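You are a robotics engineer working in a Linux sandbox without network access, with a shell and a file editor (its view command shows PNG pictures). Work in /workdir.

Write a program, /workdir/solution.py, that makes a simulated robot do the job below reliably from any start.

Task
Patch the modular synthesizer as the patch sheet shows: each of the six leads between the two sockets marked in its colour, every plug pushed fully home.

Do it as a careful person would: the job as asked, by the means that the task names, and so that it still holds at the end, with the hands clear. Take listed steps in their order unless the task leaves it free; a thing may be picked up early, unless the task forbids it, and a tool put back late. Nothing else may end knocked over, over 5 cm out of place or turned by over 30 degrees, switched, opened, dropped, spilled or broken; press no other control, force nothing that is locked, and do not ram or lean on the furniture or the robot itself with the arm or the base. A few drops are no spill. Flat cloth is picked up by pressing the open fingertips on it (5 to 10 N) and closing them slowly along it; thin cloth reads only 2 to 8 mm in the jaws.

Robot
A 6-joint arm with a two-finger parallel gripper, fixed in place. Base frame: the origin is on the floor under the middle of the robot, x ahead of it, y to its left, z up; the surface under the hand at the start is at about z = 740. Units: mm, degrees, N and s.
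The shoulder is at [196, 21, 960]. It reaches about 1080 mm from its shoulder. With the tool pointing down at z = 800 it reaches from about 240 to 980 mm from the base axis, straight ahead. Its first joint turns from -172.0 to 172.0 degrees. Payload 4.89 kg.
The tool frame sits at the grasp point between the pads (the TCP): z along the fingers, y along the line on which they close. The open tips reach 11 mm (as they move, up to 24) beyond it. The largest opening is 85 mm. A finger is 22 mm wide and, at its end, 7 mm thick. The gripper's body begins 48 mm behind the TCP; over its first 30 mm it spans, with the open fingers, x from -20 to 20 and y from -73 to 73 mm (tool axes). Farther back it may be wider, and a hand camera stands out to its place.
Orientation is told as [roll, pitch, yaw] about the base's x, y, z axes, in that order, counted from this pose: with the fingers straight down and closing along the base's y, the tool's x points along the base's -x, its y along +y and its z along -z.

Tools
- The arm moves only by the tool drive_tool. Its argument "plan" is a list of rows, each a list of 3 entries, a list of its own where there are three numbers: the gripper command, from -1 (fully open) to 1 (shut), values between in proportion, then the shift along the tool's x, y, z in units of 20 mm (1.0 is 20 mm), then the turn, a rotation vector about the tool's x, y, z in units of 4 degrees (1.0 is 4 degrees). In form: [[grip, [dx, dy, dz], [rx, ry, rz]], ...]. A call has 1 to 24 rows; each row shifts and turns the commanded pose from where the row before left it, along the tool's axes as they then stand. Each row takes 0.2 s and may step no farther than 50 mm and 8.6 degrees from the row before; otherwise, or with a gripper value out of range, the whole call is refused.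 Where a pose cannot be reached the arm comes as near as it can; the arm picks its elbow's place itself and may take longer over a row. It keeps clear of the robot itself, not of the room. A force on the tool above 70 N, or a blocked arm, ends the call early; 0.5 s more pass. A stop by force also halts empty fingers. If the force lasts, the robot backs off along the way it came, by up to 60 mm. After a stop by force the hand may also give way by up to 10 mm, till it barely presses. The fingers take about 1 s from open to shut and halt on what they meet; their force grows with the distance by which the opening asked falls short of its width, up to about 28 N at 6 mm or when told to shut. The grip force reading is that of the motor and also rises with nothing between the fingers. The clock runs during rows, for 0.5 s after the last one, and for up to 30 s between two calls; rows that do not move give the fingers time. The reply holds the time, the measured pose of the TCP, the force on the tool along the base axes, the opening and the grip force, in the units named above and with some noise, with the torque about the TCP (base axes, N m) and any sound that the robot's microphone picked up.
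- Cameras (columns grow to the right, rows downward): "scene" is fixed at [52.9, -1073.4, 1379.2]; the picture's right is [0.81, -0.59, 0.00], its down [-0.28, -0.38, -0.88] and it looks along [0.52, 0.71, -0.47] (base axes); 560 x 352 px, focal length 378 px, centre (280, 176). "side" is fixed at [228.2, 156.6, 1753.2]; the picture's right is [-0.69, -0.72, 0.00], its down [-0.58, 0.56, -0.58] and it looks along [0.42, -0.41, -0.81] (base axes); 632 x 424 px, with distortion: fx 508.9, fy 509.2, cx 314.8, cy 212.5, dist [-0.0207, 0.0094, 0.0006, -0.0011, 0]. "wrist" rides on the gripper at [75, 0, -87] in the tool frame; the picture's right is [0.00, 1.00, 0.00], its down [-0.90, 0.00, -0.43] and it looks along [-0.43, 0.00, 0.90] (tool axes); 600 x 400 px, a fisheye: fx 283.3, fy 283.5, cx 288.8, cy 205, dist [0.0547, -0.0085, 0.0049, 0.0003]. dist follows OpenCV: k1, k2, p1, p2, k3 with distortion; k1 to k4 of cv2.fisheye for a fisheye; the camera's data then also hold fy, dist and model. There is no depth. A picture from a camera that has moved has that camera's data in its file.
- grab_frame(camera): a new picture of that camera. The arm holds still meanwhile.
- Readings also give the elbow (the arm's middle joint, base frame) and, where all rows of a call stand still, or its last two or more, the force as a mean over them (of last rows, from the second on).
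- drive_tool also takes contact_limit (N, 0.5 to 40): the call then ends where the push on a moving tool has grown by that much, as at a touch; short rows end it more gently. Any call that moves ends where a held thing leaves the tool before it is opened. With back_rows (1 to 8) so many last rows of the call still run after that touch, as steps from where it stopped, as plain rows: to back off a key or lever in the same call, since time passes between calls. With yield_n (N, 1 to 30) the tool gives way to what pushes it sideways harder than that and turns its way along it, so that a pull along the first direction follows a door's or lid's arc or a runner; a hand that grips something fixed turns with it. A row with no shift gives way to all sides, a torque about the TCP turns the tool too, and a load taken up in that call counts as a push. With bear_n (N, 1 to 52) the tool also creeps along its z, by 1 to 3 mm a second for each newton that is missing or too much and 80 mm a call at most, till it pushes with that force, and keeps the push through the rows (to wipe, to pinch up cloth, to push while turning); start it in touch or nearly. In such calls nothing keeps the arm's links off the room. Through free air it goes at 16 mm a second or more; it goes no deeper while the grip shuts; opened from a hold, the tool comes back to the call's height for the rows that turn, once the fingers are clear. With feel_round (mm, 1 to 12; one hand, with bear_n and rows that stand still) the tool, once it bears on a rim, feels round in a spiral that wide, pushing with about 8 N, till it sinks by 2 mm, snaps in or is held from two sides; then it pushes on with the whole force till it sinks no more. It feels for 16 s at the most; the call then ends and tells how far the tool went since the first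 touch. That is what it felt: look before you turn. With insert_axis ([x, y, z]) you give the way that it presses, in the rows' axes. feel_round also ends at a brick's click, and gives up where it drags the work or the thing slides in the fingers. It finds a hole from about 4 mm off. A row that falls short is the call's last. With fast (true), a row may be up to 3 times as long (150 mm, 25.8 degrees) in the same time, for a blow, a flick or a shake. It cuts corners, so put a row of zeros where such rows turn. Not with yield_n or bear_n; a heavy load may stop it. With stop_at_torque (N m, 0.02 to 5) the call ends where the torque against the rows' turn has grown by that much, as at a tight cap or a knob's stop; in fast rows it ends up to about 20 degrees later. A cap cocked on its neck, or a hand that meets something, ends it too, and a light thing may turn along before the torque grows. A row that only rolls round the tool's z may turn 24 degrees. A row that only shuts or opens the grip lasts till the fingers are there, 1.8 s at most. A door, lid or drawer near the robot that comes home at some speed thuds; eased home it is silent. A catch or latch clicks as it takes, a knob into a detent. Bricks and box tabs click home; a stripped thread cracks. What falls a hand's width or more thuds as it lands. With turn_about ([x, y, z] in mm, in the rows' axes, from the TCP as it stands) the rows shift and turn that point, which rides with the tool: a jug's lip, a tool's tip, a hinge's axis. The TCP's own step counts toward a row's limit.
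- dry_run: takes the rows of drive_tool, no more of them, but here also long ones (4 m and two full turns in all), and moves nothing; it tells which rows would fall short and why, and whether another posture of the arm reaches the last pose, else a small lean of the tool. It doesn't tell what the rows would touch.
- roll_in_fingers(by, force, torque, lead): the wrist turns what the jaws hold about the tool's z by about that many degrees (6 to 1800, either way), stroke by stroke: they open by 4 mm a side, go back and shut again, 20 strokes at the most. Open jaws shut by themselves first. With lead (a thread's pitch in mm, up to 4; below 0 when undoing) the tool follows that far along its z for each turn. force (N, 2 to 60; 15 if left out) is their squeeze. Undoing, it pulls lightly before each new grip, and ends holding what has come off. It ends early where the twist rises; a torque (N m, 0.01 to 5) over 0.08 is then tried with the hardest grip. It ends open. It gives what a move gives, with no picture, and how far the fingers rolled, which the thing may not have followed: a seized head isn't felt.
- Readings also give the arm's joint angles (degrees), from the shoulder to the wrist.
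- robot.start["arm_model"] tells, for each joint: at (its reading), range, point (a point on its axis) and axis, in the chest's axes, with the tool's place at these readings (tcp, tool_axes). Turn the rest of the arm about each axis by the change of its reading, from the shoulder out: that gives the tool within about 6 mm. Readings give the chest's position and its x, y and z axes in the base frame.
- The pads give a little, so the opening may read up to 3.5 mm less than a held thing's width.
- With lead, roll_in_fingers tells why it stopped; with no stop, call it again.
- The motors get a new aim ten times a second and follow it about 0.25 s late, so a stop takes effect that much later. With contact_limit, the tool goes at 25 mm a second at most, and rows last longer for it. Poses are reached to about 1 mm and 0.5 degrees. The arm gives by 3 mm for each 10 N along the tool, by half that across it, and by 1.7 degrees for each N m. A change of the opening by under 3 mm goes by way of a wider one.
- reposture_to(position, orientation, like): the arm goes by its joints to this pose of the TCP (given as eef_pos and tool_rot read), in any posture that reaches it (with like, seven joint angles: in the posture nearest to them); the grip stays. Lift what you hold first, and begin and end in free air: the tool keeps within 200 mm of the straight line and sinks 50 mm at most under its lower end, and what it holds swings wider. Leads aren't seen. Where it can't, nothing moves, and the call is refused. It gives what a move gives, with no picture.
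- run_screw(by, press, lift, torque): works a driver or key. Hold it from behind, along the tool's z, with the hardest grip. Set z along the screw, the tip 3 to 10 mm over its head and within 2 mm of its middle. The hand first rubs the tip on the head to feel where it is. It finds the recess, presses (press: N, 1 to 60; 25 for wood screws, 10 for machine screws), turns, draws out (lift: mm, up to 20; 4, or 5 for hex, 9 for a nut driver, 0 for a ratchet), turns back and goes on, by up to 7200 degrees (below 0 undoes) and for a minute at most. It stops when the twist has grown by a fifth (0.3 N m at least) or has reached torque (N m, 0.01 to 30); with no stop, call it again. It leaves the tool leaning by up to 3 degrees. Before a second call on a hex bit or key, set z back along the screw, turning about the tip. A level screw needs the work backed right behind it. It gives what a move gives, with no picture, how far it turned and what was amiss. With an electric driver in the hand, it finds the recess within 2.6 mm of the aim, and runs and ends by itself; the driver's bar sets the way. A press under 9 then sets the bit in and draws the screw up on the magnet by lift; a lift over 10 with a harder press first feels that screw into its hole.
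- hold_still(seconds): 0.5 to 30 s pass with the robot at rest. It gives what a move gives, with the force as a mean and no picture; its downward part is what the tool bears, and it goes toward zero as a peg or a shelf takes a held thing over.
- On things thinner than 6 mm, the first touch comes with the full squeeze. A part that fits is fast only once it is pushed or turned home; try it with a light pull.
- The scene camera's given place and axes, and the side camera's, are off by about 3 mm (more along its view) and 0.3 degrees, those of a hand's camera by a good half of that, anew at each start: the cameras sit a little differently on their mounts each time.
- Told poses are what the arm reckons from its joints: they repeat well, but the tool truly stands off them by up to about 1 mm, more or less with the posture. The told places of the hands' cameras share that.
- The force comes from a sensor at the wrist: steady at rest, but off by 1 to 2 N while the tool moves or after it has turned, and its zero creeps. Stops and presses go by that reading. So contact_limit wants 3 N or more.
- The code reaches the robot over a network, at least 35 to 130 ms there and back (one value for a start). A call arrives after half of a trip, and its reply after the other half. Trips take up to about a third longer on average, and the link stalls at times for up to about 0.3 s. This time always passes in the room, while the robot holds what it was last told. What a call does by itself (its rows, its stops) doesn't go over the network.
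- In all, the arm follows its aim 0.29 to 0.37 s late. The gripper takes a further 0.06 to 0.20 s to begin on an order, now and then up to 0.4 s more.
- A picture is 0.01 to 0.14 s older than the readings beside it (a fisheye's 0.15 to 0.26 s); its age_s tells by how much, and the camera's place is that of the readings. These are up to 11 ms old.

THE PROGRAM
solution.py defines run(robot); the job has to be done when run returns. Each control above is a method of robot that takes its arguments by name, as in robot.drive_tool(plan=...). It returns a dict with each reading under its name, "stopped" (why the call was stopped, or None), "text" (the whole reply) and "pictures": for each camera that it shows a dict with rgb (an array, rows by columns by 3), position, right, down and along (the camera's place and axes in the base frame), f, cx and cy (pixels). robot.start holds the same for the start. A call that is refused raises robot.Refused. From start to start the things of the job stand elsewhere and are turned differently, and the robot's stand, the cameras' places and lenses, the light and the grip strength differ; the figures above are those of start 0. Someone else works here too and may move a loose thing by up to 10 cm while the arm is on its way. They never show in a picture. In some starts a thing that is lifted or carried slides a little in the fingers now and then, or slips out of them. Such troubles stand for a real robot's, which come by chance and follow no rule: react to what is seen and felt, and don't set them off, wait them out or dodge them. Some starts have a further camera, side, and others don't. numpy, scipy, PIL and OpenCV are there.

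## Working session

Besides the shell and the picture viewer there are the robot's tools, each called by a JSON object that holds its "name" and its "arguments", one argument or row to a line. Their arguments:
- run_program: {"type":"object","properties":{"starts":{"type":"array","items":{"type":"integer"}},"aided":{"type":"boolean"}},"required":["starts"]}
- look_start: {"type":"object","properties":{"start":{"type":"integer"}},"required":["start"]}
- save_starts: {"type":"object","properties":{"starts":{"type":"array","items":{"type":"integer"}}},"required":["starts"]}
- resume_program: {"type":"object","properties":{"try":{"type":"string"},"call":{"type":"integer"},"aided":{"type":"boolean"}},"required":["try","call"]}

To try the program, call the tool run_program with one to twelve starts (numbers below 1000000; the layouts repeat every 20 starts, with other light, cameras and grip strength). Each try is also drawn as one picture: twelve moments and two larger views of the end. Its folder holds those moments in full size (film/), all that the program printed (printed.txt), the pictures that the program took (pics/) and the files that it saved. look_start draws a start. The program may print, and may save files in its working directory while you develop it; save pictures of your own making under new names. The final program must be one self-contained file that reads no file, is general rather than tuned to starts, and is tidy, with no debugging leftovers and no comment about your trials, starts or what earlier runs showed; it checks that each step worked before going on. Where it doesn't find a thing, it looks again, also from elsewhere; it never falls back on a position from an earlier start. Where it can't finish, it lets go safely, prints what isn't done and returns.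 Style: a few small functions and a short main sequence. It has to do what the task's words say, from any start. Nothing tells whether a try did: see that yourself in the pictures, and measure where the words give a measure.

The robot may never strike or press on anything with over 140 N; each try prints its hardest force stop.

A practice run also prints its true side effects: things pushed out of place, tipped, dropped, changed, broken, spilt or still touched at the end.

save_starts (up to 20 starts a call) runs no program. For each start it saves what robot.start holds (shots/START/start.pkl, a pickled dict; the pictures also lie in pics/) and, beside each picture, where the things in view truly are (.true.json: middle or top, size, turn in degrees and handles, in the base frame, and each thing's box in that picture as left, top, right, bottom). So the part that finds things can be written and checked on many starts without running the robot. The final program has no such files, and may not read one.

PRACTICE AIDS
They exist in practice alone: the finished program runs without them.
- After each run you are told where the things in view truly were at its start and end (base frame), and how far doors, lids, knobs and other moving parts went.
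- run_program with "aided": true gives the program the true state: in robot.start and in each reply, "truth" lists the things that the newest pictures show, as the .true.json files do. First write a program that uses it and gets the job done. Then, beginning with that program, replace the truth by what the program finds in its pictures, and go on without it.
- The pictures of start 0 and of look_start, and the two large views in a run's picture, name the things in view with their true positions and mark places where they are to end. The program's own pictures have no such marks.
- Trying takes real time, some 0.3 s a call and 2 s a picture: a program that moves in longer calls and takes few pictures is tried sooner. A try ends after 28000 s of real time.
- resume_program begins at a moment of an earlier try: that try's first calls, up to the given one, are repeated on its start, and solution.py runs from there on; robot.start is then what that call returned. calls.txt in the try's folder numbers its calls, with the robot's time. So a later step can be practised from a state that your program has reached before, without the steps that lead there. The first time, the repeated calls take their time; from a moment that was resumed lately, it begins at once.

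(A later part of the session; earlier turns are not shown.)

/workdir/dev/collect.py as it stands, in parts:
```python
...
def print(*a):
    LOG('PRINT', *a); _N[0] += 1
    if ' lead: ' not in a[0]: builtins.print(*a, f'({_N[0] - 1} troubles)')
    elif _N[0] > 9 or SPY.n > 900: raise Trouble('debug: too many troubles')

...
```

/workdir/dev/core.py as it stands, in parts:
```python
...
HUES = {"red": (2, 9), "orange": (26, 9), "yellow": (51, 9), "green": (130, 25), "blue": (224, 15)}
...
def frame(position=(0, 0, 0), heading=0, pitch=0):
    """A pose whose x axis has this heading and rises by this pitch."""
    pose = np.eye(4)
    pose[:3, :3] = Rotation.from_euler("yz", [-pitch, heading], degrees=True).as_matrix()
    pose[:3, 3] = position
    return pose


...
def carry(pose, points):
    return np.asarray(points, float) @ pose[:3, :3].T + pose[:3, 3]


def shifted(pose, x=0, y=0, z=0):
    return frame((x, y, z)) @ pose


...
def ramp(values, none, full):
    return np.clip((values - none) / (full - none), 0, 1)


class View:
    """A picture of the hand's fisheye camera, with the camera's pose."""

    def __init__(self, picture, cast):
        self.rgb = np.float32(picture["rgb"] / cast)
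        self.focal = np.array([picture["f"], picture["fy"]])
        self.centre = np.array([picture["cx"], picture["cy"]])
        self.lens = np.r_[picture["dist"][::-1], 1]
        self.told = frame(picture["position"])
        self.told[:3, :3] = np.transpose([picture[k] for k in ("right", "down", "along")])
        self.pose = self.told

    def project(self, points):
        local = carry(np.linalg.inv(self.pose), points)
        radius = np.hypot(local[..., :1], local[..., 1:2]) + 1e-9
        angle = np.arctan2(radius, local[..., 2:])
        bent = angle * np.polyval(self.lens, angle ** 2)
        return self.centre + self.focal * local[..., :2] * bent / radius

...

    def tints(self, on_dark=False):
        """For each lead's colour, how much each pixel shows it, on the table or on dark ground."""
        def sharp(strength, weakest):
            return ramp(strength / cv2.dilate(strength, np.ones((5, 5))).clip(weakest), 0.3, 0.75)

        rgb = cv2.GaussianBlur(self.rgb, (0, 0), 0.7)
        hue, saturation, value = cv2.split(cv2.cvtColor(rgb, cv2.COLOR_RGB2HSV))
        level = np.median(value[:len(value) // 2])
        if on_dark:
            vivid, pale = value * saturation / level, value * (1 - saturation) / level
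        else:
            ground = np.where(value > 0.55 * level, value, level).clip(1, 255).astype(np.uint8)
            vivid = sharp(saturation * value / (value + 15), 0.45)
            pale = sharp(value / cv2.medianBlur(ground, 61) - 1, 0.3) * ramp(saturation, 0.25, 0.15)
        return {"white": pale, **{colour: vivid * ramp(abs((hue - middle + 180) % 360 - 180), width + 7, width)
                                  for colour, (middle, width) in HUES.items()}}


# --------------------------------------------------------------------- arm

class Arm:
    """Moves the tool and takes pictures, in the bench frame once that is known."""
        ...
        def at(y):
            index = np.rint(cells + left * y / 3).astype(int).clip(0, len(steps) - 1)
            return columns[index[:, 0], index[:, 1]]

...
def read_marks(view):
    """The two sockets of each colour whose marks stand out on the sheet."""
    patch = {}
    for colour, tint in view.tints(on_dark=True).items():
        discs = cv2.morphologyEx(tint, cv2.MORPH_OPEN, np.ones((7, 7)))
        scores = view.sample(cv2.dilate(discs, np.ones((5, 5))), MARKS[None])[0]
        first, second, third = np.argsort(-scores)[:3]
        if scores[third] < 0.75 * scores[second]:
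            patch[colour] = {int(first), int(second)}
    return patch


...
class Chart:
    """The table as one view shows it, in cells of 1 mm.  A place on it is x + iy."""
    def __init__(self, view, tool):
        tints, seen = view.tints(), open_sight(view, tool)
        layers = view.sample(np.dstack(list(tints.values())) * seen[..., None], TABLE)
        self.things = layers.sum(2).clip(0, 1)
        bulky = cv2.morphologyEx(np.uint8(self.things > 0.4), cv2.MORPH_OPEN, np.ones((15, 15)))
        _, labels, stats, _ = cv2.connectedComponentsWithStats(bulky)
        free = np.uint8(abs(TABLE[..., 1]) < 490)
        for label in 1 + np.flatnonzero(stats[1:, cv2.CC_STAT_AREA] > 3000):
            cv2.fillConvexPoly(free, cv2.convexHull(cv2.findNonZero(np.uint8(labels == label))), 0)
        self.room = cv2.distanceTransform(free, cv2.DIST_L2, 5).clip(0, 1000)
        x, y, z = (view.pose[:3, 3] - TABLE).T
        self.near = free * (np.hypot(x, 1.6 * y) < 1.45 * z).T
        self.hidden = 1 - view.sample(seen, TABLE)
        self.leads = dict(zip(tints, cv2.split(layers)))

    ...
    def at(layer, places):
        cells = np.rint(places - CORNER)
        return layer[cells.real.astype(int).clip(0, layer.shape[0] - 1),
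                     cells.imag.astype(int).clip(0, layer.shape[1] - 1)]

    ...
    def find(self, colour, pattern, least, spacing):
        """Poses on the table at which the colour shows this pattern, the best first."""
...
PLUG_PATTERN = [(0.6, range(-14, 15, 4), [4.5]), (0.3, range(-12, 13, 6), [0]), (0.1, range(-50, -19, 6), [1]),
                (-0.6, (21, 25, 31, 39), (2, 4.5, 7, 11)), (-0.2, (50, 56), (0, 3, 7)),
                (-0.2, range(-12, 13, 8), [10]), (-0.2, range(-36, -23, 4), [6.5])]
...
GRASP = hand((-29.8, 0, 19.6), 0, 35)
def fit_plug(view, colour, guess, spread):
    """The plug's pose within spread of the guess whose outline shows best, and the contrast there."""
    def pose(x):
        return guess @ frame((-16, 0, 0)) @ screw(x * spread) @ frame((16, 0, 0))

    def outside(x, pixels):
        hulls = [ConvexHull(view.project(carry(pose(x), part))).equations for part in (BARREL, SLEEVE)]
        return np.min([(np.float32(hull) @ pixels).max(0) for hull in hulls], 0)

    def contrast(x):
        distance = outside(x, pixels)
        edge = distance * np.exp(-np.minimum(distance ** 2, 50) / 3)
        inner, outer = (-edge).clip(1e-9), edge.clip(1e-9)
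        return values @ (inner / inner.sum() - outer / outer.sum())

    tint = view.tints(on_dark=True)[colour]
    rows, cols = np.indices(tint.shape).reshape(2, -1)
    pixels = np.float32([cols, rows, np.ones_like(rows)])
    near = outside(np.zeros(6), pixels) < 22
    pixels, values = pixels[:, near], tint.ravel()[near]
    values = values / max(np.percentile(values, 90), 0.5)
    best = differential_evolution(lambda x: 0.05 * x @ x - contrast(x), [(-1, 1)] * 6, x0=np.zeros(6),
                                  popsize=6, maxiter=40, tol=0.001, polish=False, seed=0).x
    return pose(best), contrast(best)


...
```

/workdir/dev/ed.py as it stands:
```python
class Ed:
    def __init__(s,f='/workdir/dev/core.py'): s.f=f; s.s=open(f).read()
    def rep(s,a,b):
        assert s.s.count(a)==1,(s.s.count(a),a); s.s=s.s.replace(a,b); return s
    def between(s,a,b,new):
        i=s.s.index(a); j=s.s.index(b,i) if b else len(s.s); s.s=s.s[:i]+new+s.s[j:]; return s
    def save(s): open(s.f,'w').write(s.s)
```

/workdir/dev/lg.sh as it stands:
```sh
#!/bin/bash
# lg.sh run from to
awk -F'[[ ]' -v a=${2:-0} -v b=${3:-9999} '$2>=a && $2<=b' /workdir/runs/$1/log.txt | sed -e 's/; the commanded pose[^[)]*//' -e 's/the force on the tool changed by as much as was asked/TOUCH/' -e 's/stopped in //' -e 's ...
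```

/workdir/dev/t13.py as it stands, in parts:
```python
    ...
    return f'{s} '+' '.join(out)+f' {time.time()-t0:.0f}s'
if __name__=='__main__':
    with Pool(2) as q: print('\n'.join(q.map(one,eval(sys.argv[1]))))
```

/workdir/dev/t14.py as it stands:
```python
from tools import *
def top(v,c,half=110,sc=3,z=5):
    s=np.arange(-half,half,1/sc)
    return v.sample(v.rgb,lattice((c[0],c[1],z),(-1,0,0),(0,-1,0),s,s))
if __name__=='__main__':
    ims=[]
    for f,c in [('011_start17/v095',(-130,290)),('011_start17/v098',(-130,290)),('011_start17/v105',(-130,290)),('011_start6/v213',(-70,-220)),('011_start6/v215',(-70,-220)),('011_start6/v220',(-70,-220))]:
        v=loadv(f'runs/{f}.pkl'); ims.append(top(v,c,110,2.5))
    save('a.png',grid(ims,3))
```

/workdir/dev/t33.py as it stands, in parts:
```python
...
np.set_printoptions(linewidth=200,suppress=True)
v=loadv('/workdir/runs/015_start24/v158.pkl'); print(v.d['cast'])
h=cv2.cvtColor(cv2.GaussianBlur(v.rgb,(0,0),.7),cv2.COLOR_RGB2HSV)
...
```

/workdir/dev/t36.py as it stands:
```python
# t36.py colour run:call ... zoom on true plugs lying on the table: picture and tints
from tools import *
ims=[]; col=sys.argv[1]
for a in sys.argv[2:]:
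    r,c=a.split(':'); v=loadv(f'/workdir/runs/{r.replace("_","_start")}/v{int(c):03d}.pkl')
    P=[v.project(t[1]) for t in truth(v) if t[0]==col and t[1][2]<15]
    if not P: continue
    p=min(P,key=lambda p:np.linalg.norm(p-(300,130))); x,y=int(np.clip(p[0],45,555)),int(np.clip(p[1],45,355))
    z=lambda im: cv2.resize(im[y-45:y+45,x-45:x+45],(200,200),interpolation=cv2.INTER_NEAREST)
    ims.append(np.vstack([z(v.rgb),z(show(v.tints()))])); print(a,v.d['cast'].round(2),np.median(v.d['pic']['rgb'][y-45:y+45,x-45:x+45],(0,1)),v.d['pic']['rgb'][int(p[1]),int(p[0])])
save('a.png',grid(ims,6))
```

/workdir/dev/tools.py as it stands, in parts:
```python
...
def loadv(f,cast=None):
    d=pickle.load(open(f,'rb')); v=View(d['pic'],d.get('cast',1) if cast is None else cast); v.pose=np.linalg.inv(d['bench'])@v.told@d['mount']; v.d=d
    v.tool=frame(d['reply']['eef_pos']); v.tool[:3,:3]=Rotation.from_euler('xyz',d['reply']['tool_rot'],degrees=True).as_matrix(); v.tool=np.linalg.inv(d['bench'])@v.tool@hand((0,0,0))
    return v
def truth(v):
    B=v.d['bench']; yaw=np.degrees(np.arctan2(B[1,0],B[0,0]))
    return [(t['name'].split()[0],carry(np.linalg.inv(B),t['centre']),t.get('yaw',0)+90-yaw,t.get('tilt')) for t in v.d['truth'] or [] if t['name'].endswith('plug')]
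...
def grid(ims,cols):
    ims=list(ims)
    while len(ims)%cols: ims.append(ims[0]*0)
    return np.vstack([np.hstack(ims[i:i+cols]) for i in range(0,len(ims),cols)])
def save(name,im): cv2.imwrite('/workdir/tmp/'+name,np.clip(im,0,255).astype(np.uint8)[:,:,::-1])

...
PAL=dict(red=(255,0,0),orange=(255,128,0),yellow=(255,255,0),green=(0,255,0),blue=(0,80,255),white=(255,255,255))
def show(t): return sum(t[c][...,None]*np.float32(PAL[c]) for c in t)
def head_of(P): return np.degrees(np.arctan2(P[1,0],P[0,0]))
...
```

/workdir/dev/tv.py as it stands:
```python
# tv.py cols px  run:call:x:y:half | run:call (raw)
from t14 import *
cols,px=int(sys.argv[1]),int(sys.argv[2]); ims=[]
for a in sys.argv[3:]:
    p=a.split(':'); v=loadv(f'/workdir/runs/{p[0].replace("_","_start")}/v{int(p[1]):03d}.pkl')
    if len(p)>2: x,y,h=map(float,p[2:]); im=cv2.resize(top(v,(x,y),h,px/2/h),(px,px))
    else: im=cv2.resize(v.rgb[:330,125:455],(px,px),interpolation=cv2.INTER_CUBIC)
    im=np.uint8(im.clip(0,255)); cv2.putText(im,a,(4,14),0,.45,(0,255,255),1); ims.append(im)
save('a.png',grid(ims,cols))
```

View /workdir/tmp/a.png

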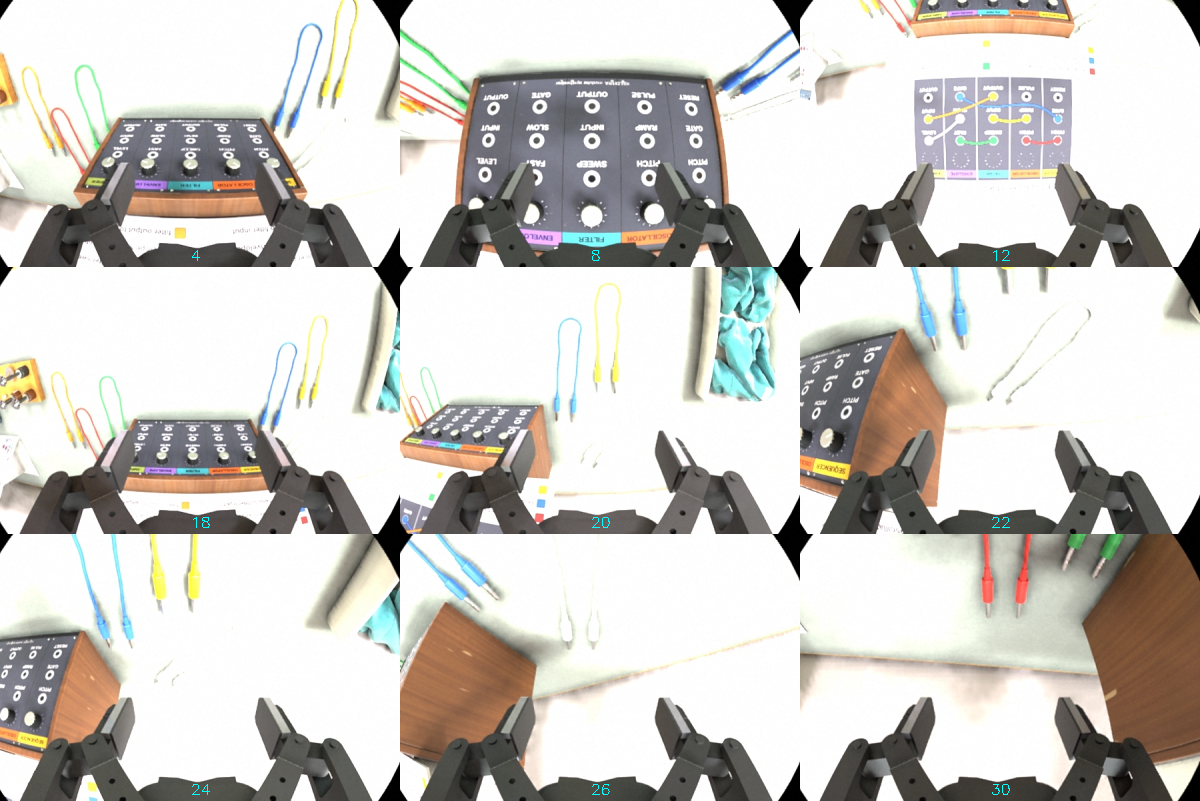

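```bash
cd /workdir; cat > dev/t40.py <<'E'
# detection benchmark: t40.py  (groups: normal, bright real, synthetic bright)
from tools import *
import random,os
from multiprocessing import Pool
from collections import defaultdict
def usable(f):
    d=pickle.load(open(f,'rb'))
    if d['reply']['opening']<80 or np.allclose(d['cast'],1): return False
    v=loadv(f); return v.tool[2,3]<400 and not 200<v.tool[2,3]<220
def cases():
    if os.path.exists('/workdir/tmp/cases.pkl'): return pickle.load(open('/workdir/tmp/cases.pkl','rb'))
    random.seed(1); C=[]
    for r in sorted(glob.glob('/workdir/runs/01[356]_start*')+glob.glob('/workdir/runs/022_start*')):
        s=int(r.split('start')[1]); F=sorted(glob.glob(r+'/v???.pkl'))
        F=[f for f in F if usable(f)]; random.shuffle(F)
        if s==203: C+=[('blown',f,0) for f in F]
        elif s in (20,226,211): C+=[('bright',f,0) for f in F[:70 if '016' in r else 12]]
        else: C+=[('normal',f,0) for f in F[:7]]+[('syn',f,random.uniform(215,242)) for f in F[:4]]
    C.append(('normal','/workdir/runs/015_start24/v158.pkl',0))
    pickle.dump(C,open('/workdir/tmp/cases.pkl','wb')); return C
def load(f,level):
    v=loadv(f)
    if level:
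        p=dict(v.d['pic']); g=level/np.percentile(p['rgb'][20:200,150:450].max(2),70); p['rgb']=np.uint8((p['rgb']*g).clip(0,255))
        w=View(p,v.d['cast']); w.pose,w.d,w.tool=v.pose,v.d,v.tool; v=w
    return v
def one(c):
    g,f,level=c; v=load(f,level); ch=Chart(v,v.tool); T=truth(v); out=[]
    for col in PAL:
        ch.scores=[]; F=ch.find(col,PLUG_PATTERN,.5,15); used=set()
        for t in T:
            if t[0]!=col or t[1][2]>9: continue
            p=np.array([complex(*t[1][:2])]); ring=p+np.r_[0,30*np.exp(1j*np.arange(8)*np.pi/4)]
            m=[i for i,P in enumerate(F) if np.linalg.norm(carry(P,(8,0,0))[:2]-t[1][:2])<9 and abs((head_of(P)-t[2]+90)%180-90)<14]
            used|=set(m)
            if ch.at(ch.near,ring).min()>0 and ch.at(ch.hidden,ring).max()==0: out.append(('T',col,ch.scores[m[0]] if m else 0,t[1]))
        for i,P in enumerate(F):
            if i not in used and ch.scores[i]>.73 and col!='orange': out.append(('F',col,ch.scores[i],P[:3,3]))
    return out
if __name__=='__main__':
    C=cases()
    with Pool(2) as p: R=p.map(one,C)
    S=defaultdict(list)
    for c,o in zip(C,R):
        for k,col,s,_ in o: S[c[0],k,col].append(s)
    for g in ('normal','bright','syn','blown'):
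        print(g,' | '.join(f"{col} {sum(s>.73 for s in S[g,'T',col])}/{len(S[g,'T',col])} m{np.median(S[g,'T',col] or [0]):.2f} F{len(S[g,'F',col])}" for col in PAL))
    pickle.dump(list(zip(C,R)),open('/workdir/tmp/res.pkl','wb'))
E
cat > dev/t41.py <<'E'
# show misses (T) or false finds (F) of t40: t41.py kind groups [colours]
from t40 import *
ims=[]
for c,o in pickle.load(open('/workdir/tmp/res.pkl','rb')):
    for k,col,s,p in o:
        if k==sys.argv[1] and c[0] in sys.argv[2] and (k=='F' or s<=.73) and (len(sys.argv)<4 or col in sys.argv[3]) and len(ims)<20:
            v=load(*c[1:]); q=v.project(np.array(p,float)); x,y=int(np.clip(q[0],40,560)),int(np.clip(q[1],40,360))
            z=lambda im: cv2.resize(np.float32(im[y-40:y+40,x-40:x+40]),(120,120))
            im=np.uint8(np.vstack([z(v.rgb),z(show(v.tints()))]).clip(0,255)); cv2.putText(im,f"{col[0]} {c[1].split('start')[1][:-4]} {s:.2f}",(2,235),0,.35,(0,255,255),1); ims.append(im)
save('a.png',grid(ims,10))
E
time python3 dev/t40.py; python3 dev/t41.py T bright white
```

```text
normal red 65/65 m0.97 F0 | orange 1/1 m1.00 F0 | yellow 37/40 m0.97 F0 | green 45/46 m0.98 F1 | blue 32/32 m0.99 F13 | white 57/65 m0.89 F0
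bright red 43/49 m0.97 F0 | orange 4/4 m0.93 F0 | yellow 9/83 m0.00 F1 | green 23/28 m0.96 F9 | blue 17/17 m0.99 F0 | white 20/45 m0.72 F3
syn red 35/35 m0.97 F0 | orange 0/1 m0.71 F0 | yellow 21/25 m0.92 F0 | green 19/19 m0.98 F0 | blue 18/18 m0.99 F7 | white 34/38 m0.91 F2
blown red 2/2 m1.00 F0 | orange 0/5 m0.00 F0 | yellow 6/6 m0.98 F6 | green 2/2 m0.97 F0 | blue 0/2 m0.00 F0 | white 0/1 m0.00 F0
real	1m42.130s
user	2m49.523s
sys	0m21.514s
```

View /workdir/tmp/a.png

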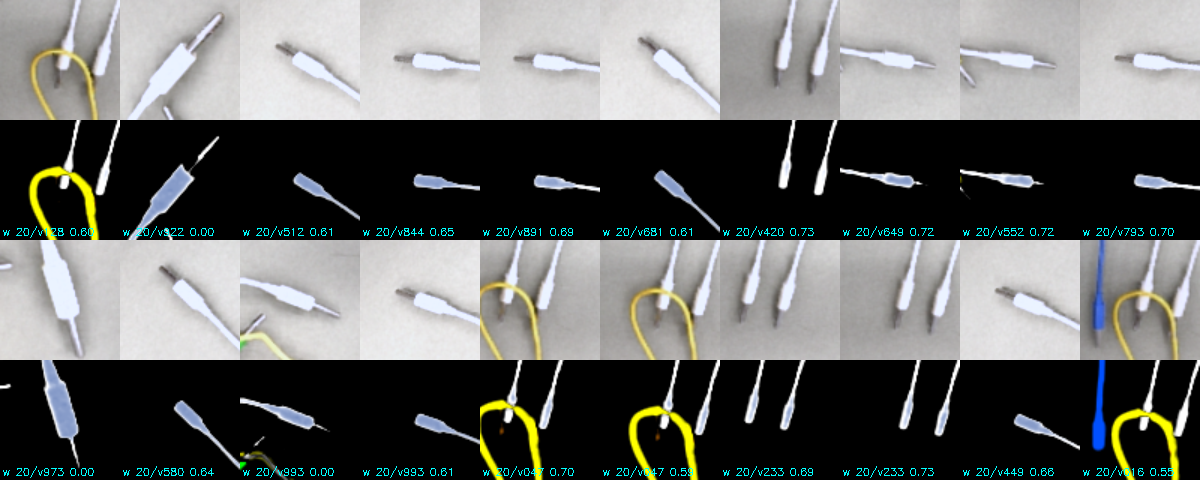

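```bash
cd /workdir/dev; cp core.py core_v4.py; python3 - <<'E'
from ed import *
e=Ed()
e.rep("""        self.rgb = np.float32(picture["rgb"] / cast)
""","""        self.rgb, self.limit = np.float32(picture["rgb"] / cast), np.float32(255 / cast)
""")
e.between("    def tints(self, on_dark=False):","\n\n# --------------------------------------------------------------------- arm",'''    def tints(self):
        """For each lead's colour, how strongly each pixel shows it."""
        rgb = cv2.GaussianBlur(self.rgb.clip(0, self.limit.min()), (0, 0), 0.7)
        hue, saturation, value = cv2.split(cv2.cvtColor(rgb, cv2.COLOR_RGB2HSV))
        value /= np.median(value[:len(value) // 2])
        return {"white": value * (1 - saturation), **by_hue(hue, value * saturation)}

    def against_table(self):
        """The picture in units of the table's brightness, stretched where highlights run into the limit."""
        value = self.rgb.max(2)
        level = np.median(value[:len(value) // 2])
        grey = np.where(value > 0.55 * level, np.median(self.rgb, 2), level).clip(0.55 * level, 255)
        table = np.float32(cv2.medianBlur(np.uint8(grey), 61))[..., None]
        gain = 0.5 / (self.limit / table - 1).clip(0.08, 0.5)
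        excess = self.rgb / table - 1
        ceiling = np.maximum(0.5, self.limit.min() / table - 1)
        return cv2.GaussianBlur(1 + np.maximum(excess, excess * gain).clip(-1, ceiling), (0, 0), 0.7)

    def masks(self):
        """For each lead's colour, the pixels that show it on the table."""
        def sharp(strength, weakest):
            return ramp(strength / cv2.dilate(strength, np.ones((5, 5))).clip(weakest), 0.3, 0.75)

        rgb = self.against_table()
        hue, saturation, value = cv2.split(cv2.cvtColor(rgb, cv2.COLOR_RGB2HSV))
        bright = sharp(rgb.mean(2) - 1, 0.3)
        masks = by_hue(hue, sharp(saturation * value / (value + 0.1), 0.45))
        for colour, mask in masks.items():
            glare = bright * ramp(cv2.GaussianBlur(mask * ramp(value, 1.1, 1.4), (0, 0), 3), 0.05, 0.15)
            masks[colour] = np.maximum(mask, glare * ramp(saturation, 0.5, 0.35))
        return {"white": bright * ramp(saturation, 0.25, 0.15), **masks}
''')
e.rep('''class View:
''','''def by_hue(hue, strength):
    """The share of this strength that falls to each lead's hue."""
    return {colour: strength * ramp(abs((hue - middle + 180) % 360 - 180), width + 7, width)
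            for colour, (middle, width) in HUES.items()}


class View:
''')
e.rep("view.tints(), open_sight","view.masks(), open_sight")
e.s=e.s.replace("tints(on_dark=True)","tints()")
e.save()
E
cd ..; sed -i 's/v.tints()/v.masks()/' dev/t41.py dev/t36.py; python3 dev/t40.py; python3 dev/t41.py T bright,syn
```

```text
normal red 65/65 m0.97 F1 | orange 1/1 m1.00 F0 | yellow 40/40 m0.97 F1 | green 45/46 m0.98 F1 | blue 32/32 m0.98 F12 | white 57/65 m0.91 F6
bright red 44/49 m0.96 F1 | orange 4/4 m0.93 F0 | yellow 70/83 m0.92 F13 | green 25/28 m0.96 F9 | blue 17/17 m0.99 F1 | white 34/45 m0.91 F12
syn red 35/35 m0.98 F1 | orange 1/1 m1.00 F0 | yellow 25/25 m0.94 F0 | green 19/19 m0.98 F0 | blue 18/18 m0.97 F7 | white 38/38 m0.97 F5
blown red 2/2 m1.00 F0 | orange 0/5 m0.00 F0 | yellow 6/6 m0.96 F6 | green 2/2 m0.95 F0 | blue 1/2 m0.38 F0 | white 0/1 m0.00 F9
```

View /workdir/tmp/a.png

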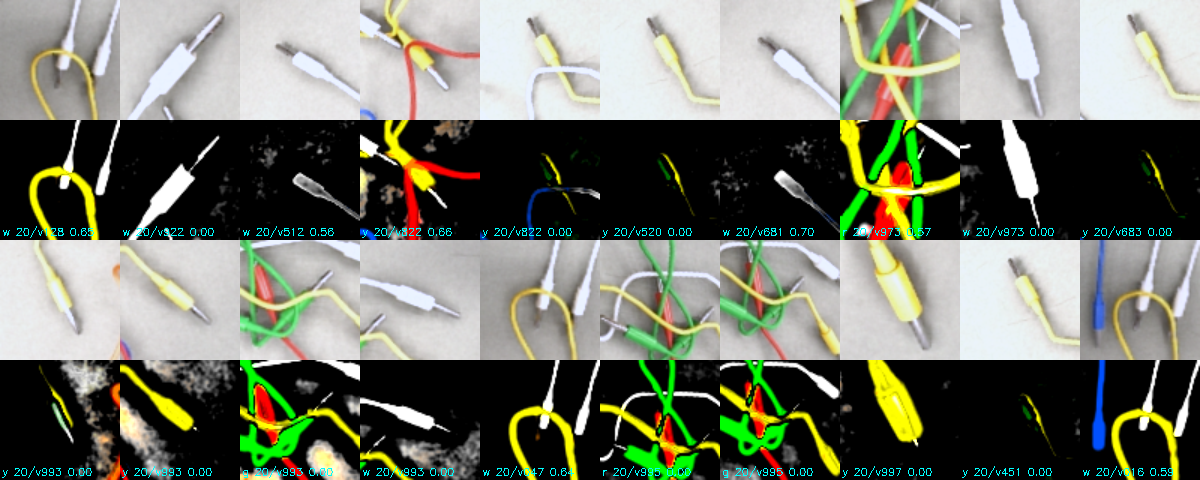

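```bash
cd /workdir/dev; python3 - <<'E'
from ed import *
e=Ed()
e.rep("""        self.rgb, self.limit = np.float32(picture["rgb"] / cast), np.float32(255 / cast)
""","""        rgb, clipped = picture["rgb"] / cast, ramp(np.float32(picture["rgb"]), 242, 252)
        self.rgb = np.float32(rgb + clipped * (rgb.max(2, keepdims=True) - rgb))
        self.clipped, self.brightest = clipped.max(2), 255 / float(min(cast))
""")
e.between("    def tints(self):","\n\n# --------------------------------------------------------------------- arm",'''    def hsv(self):
        return cv2.split(cv2.cvtColor(cv2.GaussianBlur(self.rgb, (0, 0), 0.7), cv2.COLOR_RGB2HSV))

    def tints(self):
        """For each lead's colour, how strongly each pixel shows it."""
        hue, saturation, value = self.hsv()
        value /= np.median(value[:len(value) // 2])
        return {"white": value * (1 - saturation), **by_hue(hue, value * saturation)}

    def masks(self):
        """For each lead's colour, the pixels that show it on the table, with the glare on it."""
        def sharp(strength, weakest):
            return ramp(strength / cv2.dilate(strength, np.ones((5, 5))).clip(weakest), 0.3, 0.75)

        hue, saturation, value = self.hsv()
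        level = np.median(value[:len(value) // 2])
        table = cv2.medianBlur(np.uint8(np.where(value > 0.55 * level, value, level).clip(1, 255)), 61)
        table = np.float32(table)
        bright = sharp(value / table - 1, (self.brightest / table - 1).clip(0.12, 0.3))
        masks = by_hue(hue, sharp(saturation * value / (value + 15) * (1 + self.clipped), 0.45))
        for colour, mask in masks.items():
            glare = bright * ramp(cv2.GaussianBlur(mask * bright, (0, 0), 3), 0.05, 0.15)
            masks[colour] = np.maximum(mask, glare * ramp(saturation, 0.5, 0.35))
        return {"white": bright * ramp(saturation, 0.25, 0.15), **masks}
''')
e.save()
E
cd ..; sed -i "s/d.get('cast',1)/d.get('cast',np.ones(3))/" dev/tools.py; python3 dev/t40.py; python3 dev/t41.py T bright,syn yellow,white
```

```text
normal red 65/65 m0.96 F0 | orange 1/1 m0.93 F0 | yellow 39/40 m0.94 F0 | green 45/46 m0.98 F1 | blue 32/32 m0.98 F11 | white 57/65 m0.89 F0
bright red 9/49 m0.67 F0 | orange 2/4 m0.80 F0 | yellow 56/83 m0.81 F6 | green 22/28 m0.89 F4 | blue 13/17 m0.84 F0 | white 38/45 m0.92 F10
syn red 27/35 m0.81 F0 | orange 0/1 m0.69 F0 | yellow 25/25 m0.97 F0 | green 16/19 m0.87 F0 | blue 15/18 m0.85 F1 | white 38/38 m0.97 F3
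blown red 2/2 m0.91 F0 | orange 0/5 m0.00 F0 | yellow 6/6 m0.98 F6 | green 1/2 m0.82 F0 | blue 0/2 m0.00 F0 | white 0/1 m0.00 F0
```

View /workdir/tmp/a.png

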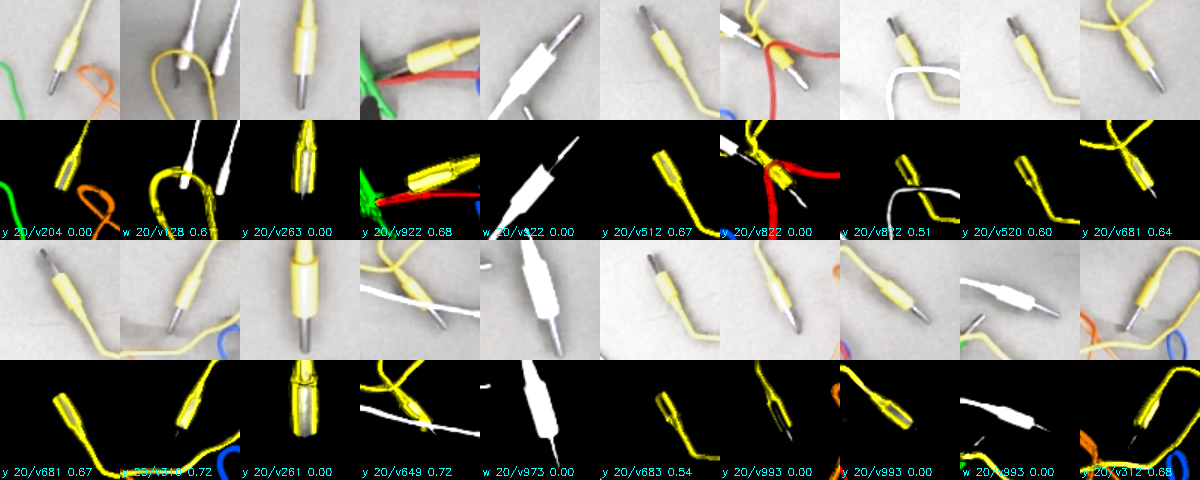

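```bash
cd /workdir/dev; python3 - <<'E'
from ed import *
e=Ed()
e.between("        masks = by_hue(hue, sharp(",'''        return {"white": bright *''','''        vivid = np.maximum(saturation * value / (value + 15), self.clipped * ramp(saturation, 0.03, 0.17) / 2)
        masks = by_hue(hue, sharp(vivid, 0.45))
        lit = np.maximum(bright, self.clipped * ramp(value / table, 1.03, 1.08))
        for colour, mask in masks.items():
            glare = lit * ramp(cv2.GaussianBlur(mask * lit, (0, 0), 3), 0.05, 0.15)
            masks[colour] = np.maximum(mask, glare * ramp(saturation, 0.5, 0.35))
''')
e.save()
E
cd ..; python3 dev/t40.py; python3 - <<'E'
import pickle
for c,o in pickle.load(open('/workdir/tmp/res.pkl','rb')):
    if c[1][-7:-4] in('922','973'): print(c[1],[(k,col,round(float(s),2),p.round().tolist()) for k,col,s,p in o if col=='white'])
E
python3 dev/t41.py F normal,bright,syn yellow,white,green; dev/lg.sh 016_start20 | grep shift | awk 'NR%6==0' | tr '\n' ' '
```

```text
normal red 65/65 m0.97 F0 | orange 1/1 m1.00 F0 | yellow 40/40 m0.97 F1 | green 45/46 m0.98 F1 | blue 32/32 m0.98 F11 | white 57/65 m0.89 F0
bright red 44/49 m0.96 F1 | orange 4/4 m0.93 F0 | yellow 78/83 m0.93 F12 | green 23/28 m0.96 F9 | blue 17/17 m0.99 F0 | white 38/45 m0.92 F10
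syn red 35/35 m0.98 F1 | orange 1/1 m0.75 F0 | yellow 25/25 m0.96 F2 | green 19/19 m0.98 F0 | blue 18/18 m0.97 F5 | white 38/38 m0.97 F3
blown red 2/2 m1.00 F0 | orange 0/5 m0.00 F0 | yellow 6/6 m0.97 F6 | green 2/2 m0.96 F0 | blue 0/2 m0.00 F0 | white 0/1 m0.00 F0
/workdir/runs/016_start20/v922.pkl [('T', 'white', 0.0, [-255.0, 70.0, 7.0]), ('F', 'white', 0.97, [-260.0, 62.0, 0.0])]
/workdir/runs/016_start20/v973.pkl [('T', 'white', 0.0, [-265.0, 75.0, 7.0]), ('F', 'white', 0.96, [-268.0, 72.0, 0.0])]
[150] shift [-0.1  0.1 -0.1] 0.88 [310] shift [-0.1  0.1 -0.2] 0.87 [478] shift [-0.2  0.1 -0. ] 0.85 [677] shift [-0.1  0.1 -0.1] 0.85 [844] shift [ 0.4  0.1 -0. ] 0.7 [1004] shift [-0.   0.3 -0. ] 0.86 [1145] shift [-0.2  0.2 -0.1] 0.85 [1339] shift [-0.1  0.1 -0.1] 0.79 [1543] shift [-0.1  0.  -0.1] 0.81 [1719] shift [ 0.1  0.2 -0. ] 0.8 [1879] shift [-0.   0.1 -0.1] 0.8 [2043] shift [ 0.4  0.2 -0.1] 0.77 
```

View /workdir/tmp/a.png

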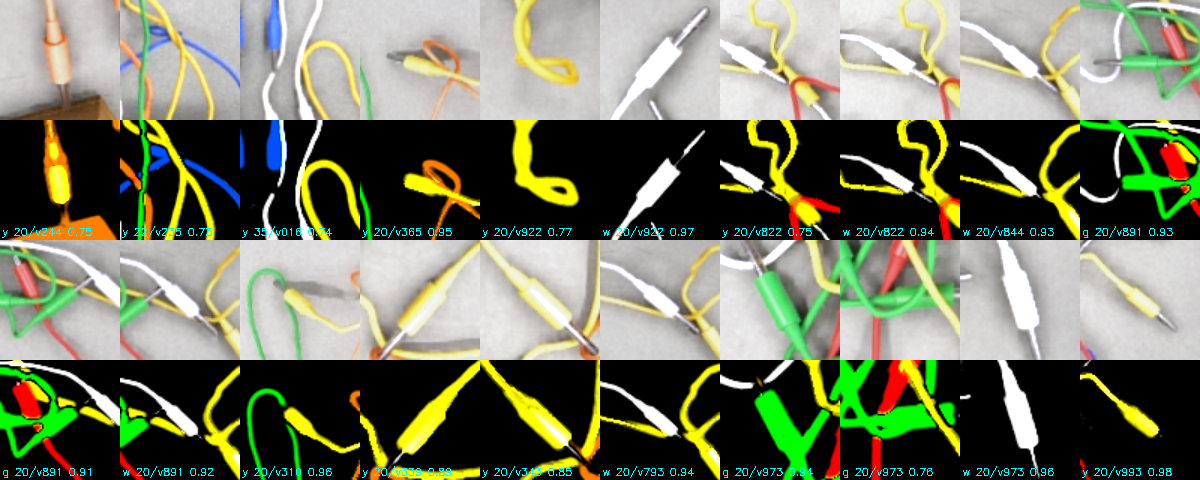

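```bash
cd /workdir/dev; python3 - <<'E'
from ed import *
e=Ed()
e.between("        for colour, mask in masks.items():",'''        return {"white": bright *''','''        around = np.array([cv2.GaussianBlur(mask * lit, (0, 0), 3) for mask in masks.values()])
        glares = lit * ramp(saturation, 0.5, 0.35) * ramp(2 * around - around.sum(0), 0.05, 0.15)
        masks = {colour: np.maximum(masks[colour], glare) for colour, glare in zip(masks, glares)}
''')
e.save()
E
cd ..; cat > dev/t42.py <<'E'
# close-up fit benchmark (hover views) incl. bright + synthetic
from t40 import *
import core
def cases2():
    if os.path.exists('/workdir/tmp/cases2.pkl'): return pickle.load(open('/workdir/tmp/cases2.pkl','rb'))
    random.seed(2); C=[]
    for r in sorted(glob.glob('/workdir/runs/01[356]_start*')+glob.glob('/workdir/runs/022_start*')):
        s=int(r.split('start')[1]); n=defaultdict(int)
        for f in sorted(glob.glob(r+'/v*.pkl')):
            if not usable(f): continue
            v=loadv(f)
            if v.tool[2,3]>170: continue
            c=carry(shifted(v.tool,z=-135)@np.linalg.inv(GRASP),(-8,0,0))
            for t in truth(v):
                if t[1][2]<7.6 and np.linalg.norm(t[1][:2]-c[:2])<55:
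                    n[t[0]]+=1
                    if s==203: continue
                    if s in (20,226,211):
                        if n[t[0]]<9: C.append(('bright',f,0,t))
                    elif n[t[0]]<(3 if t[0] in('white','yellow') else 2):
                        C.append(('normal',f,0,t))
                        if n[t[0]]==1 and t[0] in('white','yellow'): C.append(('syn',f,random.uniform(215,242),t))
    pickle.dump(C,open('/workdir/tmp/cases2.pkl','wb')); return C
def two(c):
    g,f,level,t=c; v=load(f,level); ch=Chart(v,v.tool)
    F=[P for P in ch.find(t[0],PLUG_PATTERN,.73,15) if np.linalg.norm(P[:2,3]-t[1][:2])<16]
    if not F: return None
    P0=F[0]@frame((13,0,6.5)); P,k=fit_plug(v,t[0],P0,(12,4,0,0,0,8))
    e=lambda P:np.r_[(carry(np.linalg.inv(P),t[1])+(8,0,0))[:2],(head_of(P)-t[2]+90)%180-90]
    return np.r_[e(P),e(P0),k]
if __name__=='__main__':
    C=cases2()
    with Pool(2) as p: R=p.map(two,C)
    pickle.dump(list(zip(C,R)),open('/workdir/tmp/res2.pkl','wb'))
    for g in ('normal','bright','syn'):
        for col in PAL:
            A=[r for c,r in zip(C,R) if c[0]==g and c[3][0]==col]; E=np.array([r for r in A if r is not None])
            if len(E)>2: print(g,col,f'{len(E)}/{len(A)}','mean',np.median(E[:,[0,3]],0).round(1),'p90 fit',np.percentile(abs(E[:,:3]),90,0).round(1),'chart',np.percentile(abs(E[:,3:6]),90,0).round(1),'contrast',np.percentile(E[:,6],[0,10,50]).round(2))
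E
time python3 dev/t42.py
```

```text
normal red 19/19 mean [ 0.1 -0.6] p90 fit [1.2 1.6 0.7] chart [2.5 2.9 2.1] contrast [0.52 0.58 0.63]
normal orange 6/6 mean [ 0.  -0.9] p90 fit [1.  1.8 1.3] chart [1.8 1.8 2.4] contrast [0.54 0.58 0.65]
normal yellow 40/40 mean [ 0.3 -0.4] p90 fit [1.1 1.4 0.8] chart [1.7 1.8 2.2] contrast [0.58 0.59 0.62]
normal green 19/19 mean [ 0.2 -0.1] p90 fit [1.1 1.4 0.5] chart [1.9 1.7 2.1] contrast [0.58 0.6  0.64]
normal blue 18/18 mean [ 0.  -0.9] p90 fit [1.3 1.2 0.9] chart [2.1 2.  2.9] contrast [0.58 0.6  0.62]
normal white 38/40 mean [-0.3 -0.4] p90 fit [1.5 1.6 0.8] chart [2.8 2.2 1.9] contrast [0.32 0.34 0.41]
bright red 11/12 mean [-0.4 -0.5] p90 fit [0.7 1.6 0.8] chart [4.8 1.4 3.1] contrast [0.62 0.63 0.69]
bright yellow 12/12 mean [-0.4 -0.6] p90 fit [ 2.6  1.7 57.2] chart [ 4.9  1.5 58.7] contrast [0.39 0.45 0.67]
bright green 9/10 mean [-1.1  1. ] p90 fit [2.  1.1 5.2] chart [3.2 2.4 4.9] contrast [0.49 0.52 0.58]
bright blue 12/12 mean [0.2 0.3] p90 fit [0.9 1.7 1.2] chart [1.2 1.4 2.7] contrast [0.61 0.62 0.64]
bright white 12/14 mean [-1.3 -0.8] p90 fit [ 1.8  1.8 76.7] chart [ 3.5  3.4 75.1] contrast [0.31 0.31 0.35]
syn yellow 20/20 mean [ 0.1 -0.5] p90 fit [1.  1.2 0.6] chart [1.9 1.8 2.1] contrast [0.61 0.61 0.63]
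syn white 20/20 mean [-0.4 -0.8] p90 fit [1.1 1.6 0.9] chart [2.5 2.3 1.9] contrast [0.3  0.31 0.37]
real	3m57.290s
user	5m50.735s
sys	0m27.666s
```

```bash
cd /workdir; cp dev/core.py dev/core_v5.py; dev/lg.sh 015_start37 393 420 | grep -v shift;  python3 dev/tv.py 3 400 015_37:14:20:-150:130 015_37:395:40:-180:130 015_37:6
```

```text
[395] aim red from (-120,-270,320) (144,-236,-36)0.96 -> (135,-237,9) TURN c38
[397] aim red from (135,-287,160) (144,-236,-36)0.99 (168,-202,-36)0.92 -> (135,-237,9) TURN c38
[400] took 13.2 1.3 3.1
[401]     [] row 3: TOUCH[-1.9,1.8,-0.9] [133.0,-238.0,26.0]
[401] PRINT red lead: the lead was caught or slipped away
[408] aim red from (-121,-270,319) (148,-238,-8)0.82 (162,-196,-48)0.81 -> (135,-241,12) c8
[410] aim red from (134,-289,161) (150,-236,-4)0.99 (164,-194,-44)0.94 -> (137,-240,16) c9
[413] took 12.7 0.7 2.8
[414]     [] row 3: TOUCH[-2.2,2.9,-2.6] [133.0,-241.0,27.0]
[414] PRINT red lead: the lead was caught or slipped away
[414] PRINT Not done: debug: too many troubles. Leads left to patch: ['white','red']
[418] END [166.0,152.9,-9.1,-8.6,-8.4,-8.3,-8.4,-8.6,-236.3,-8.8] cpu 159
```

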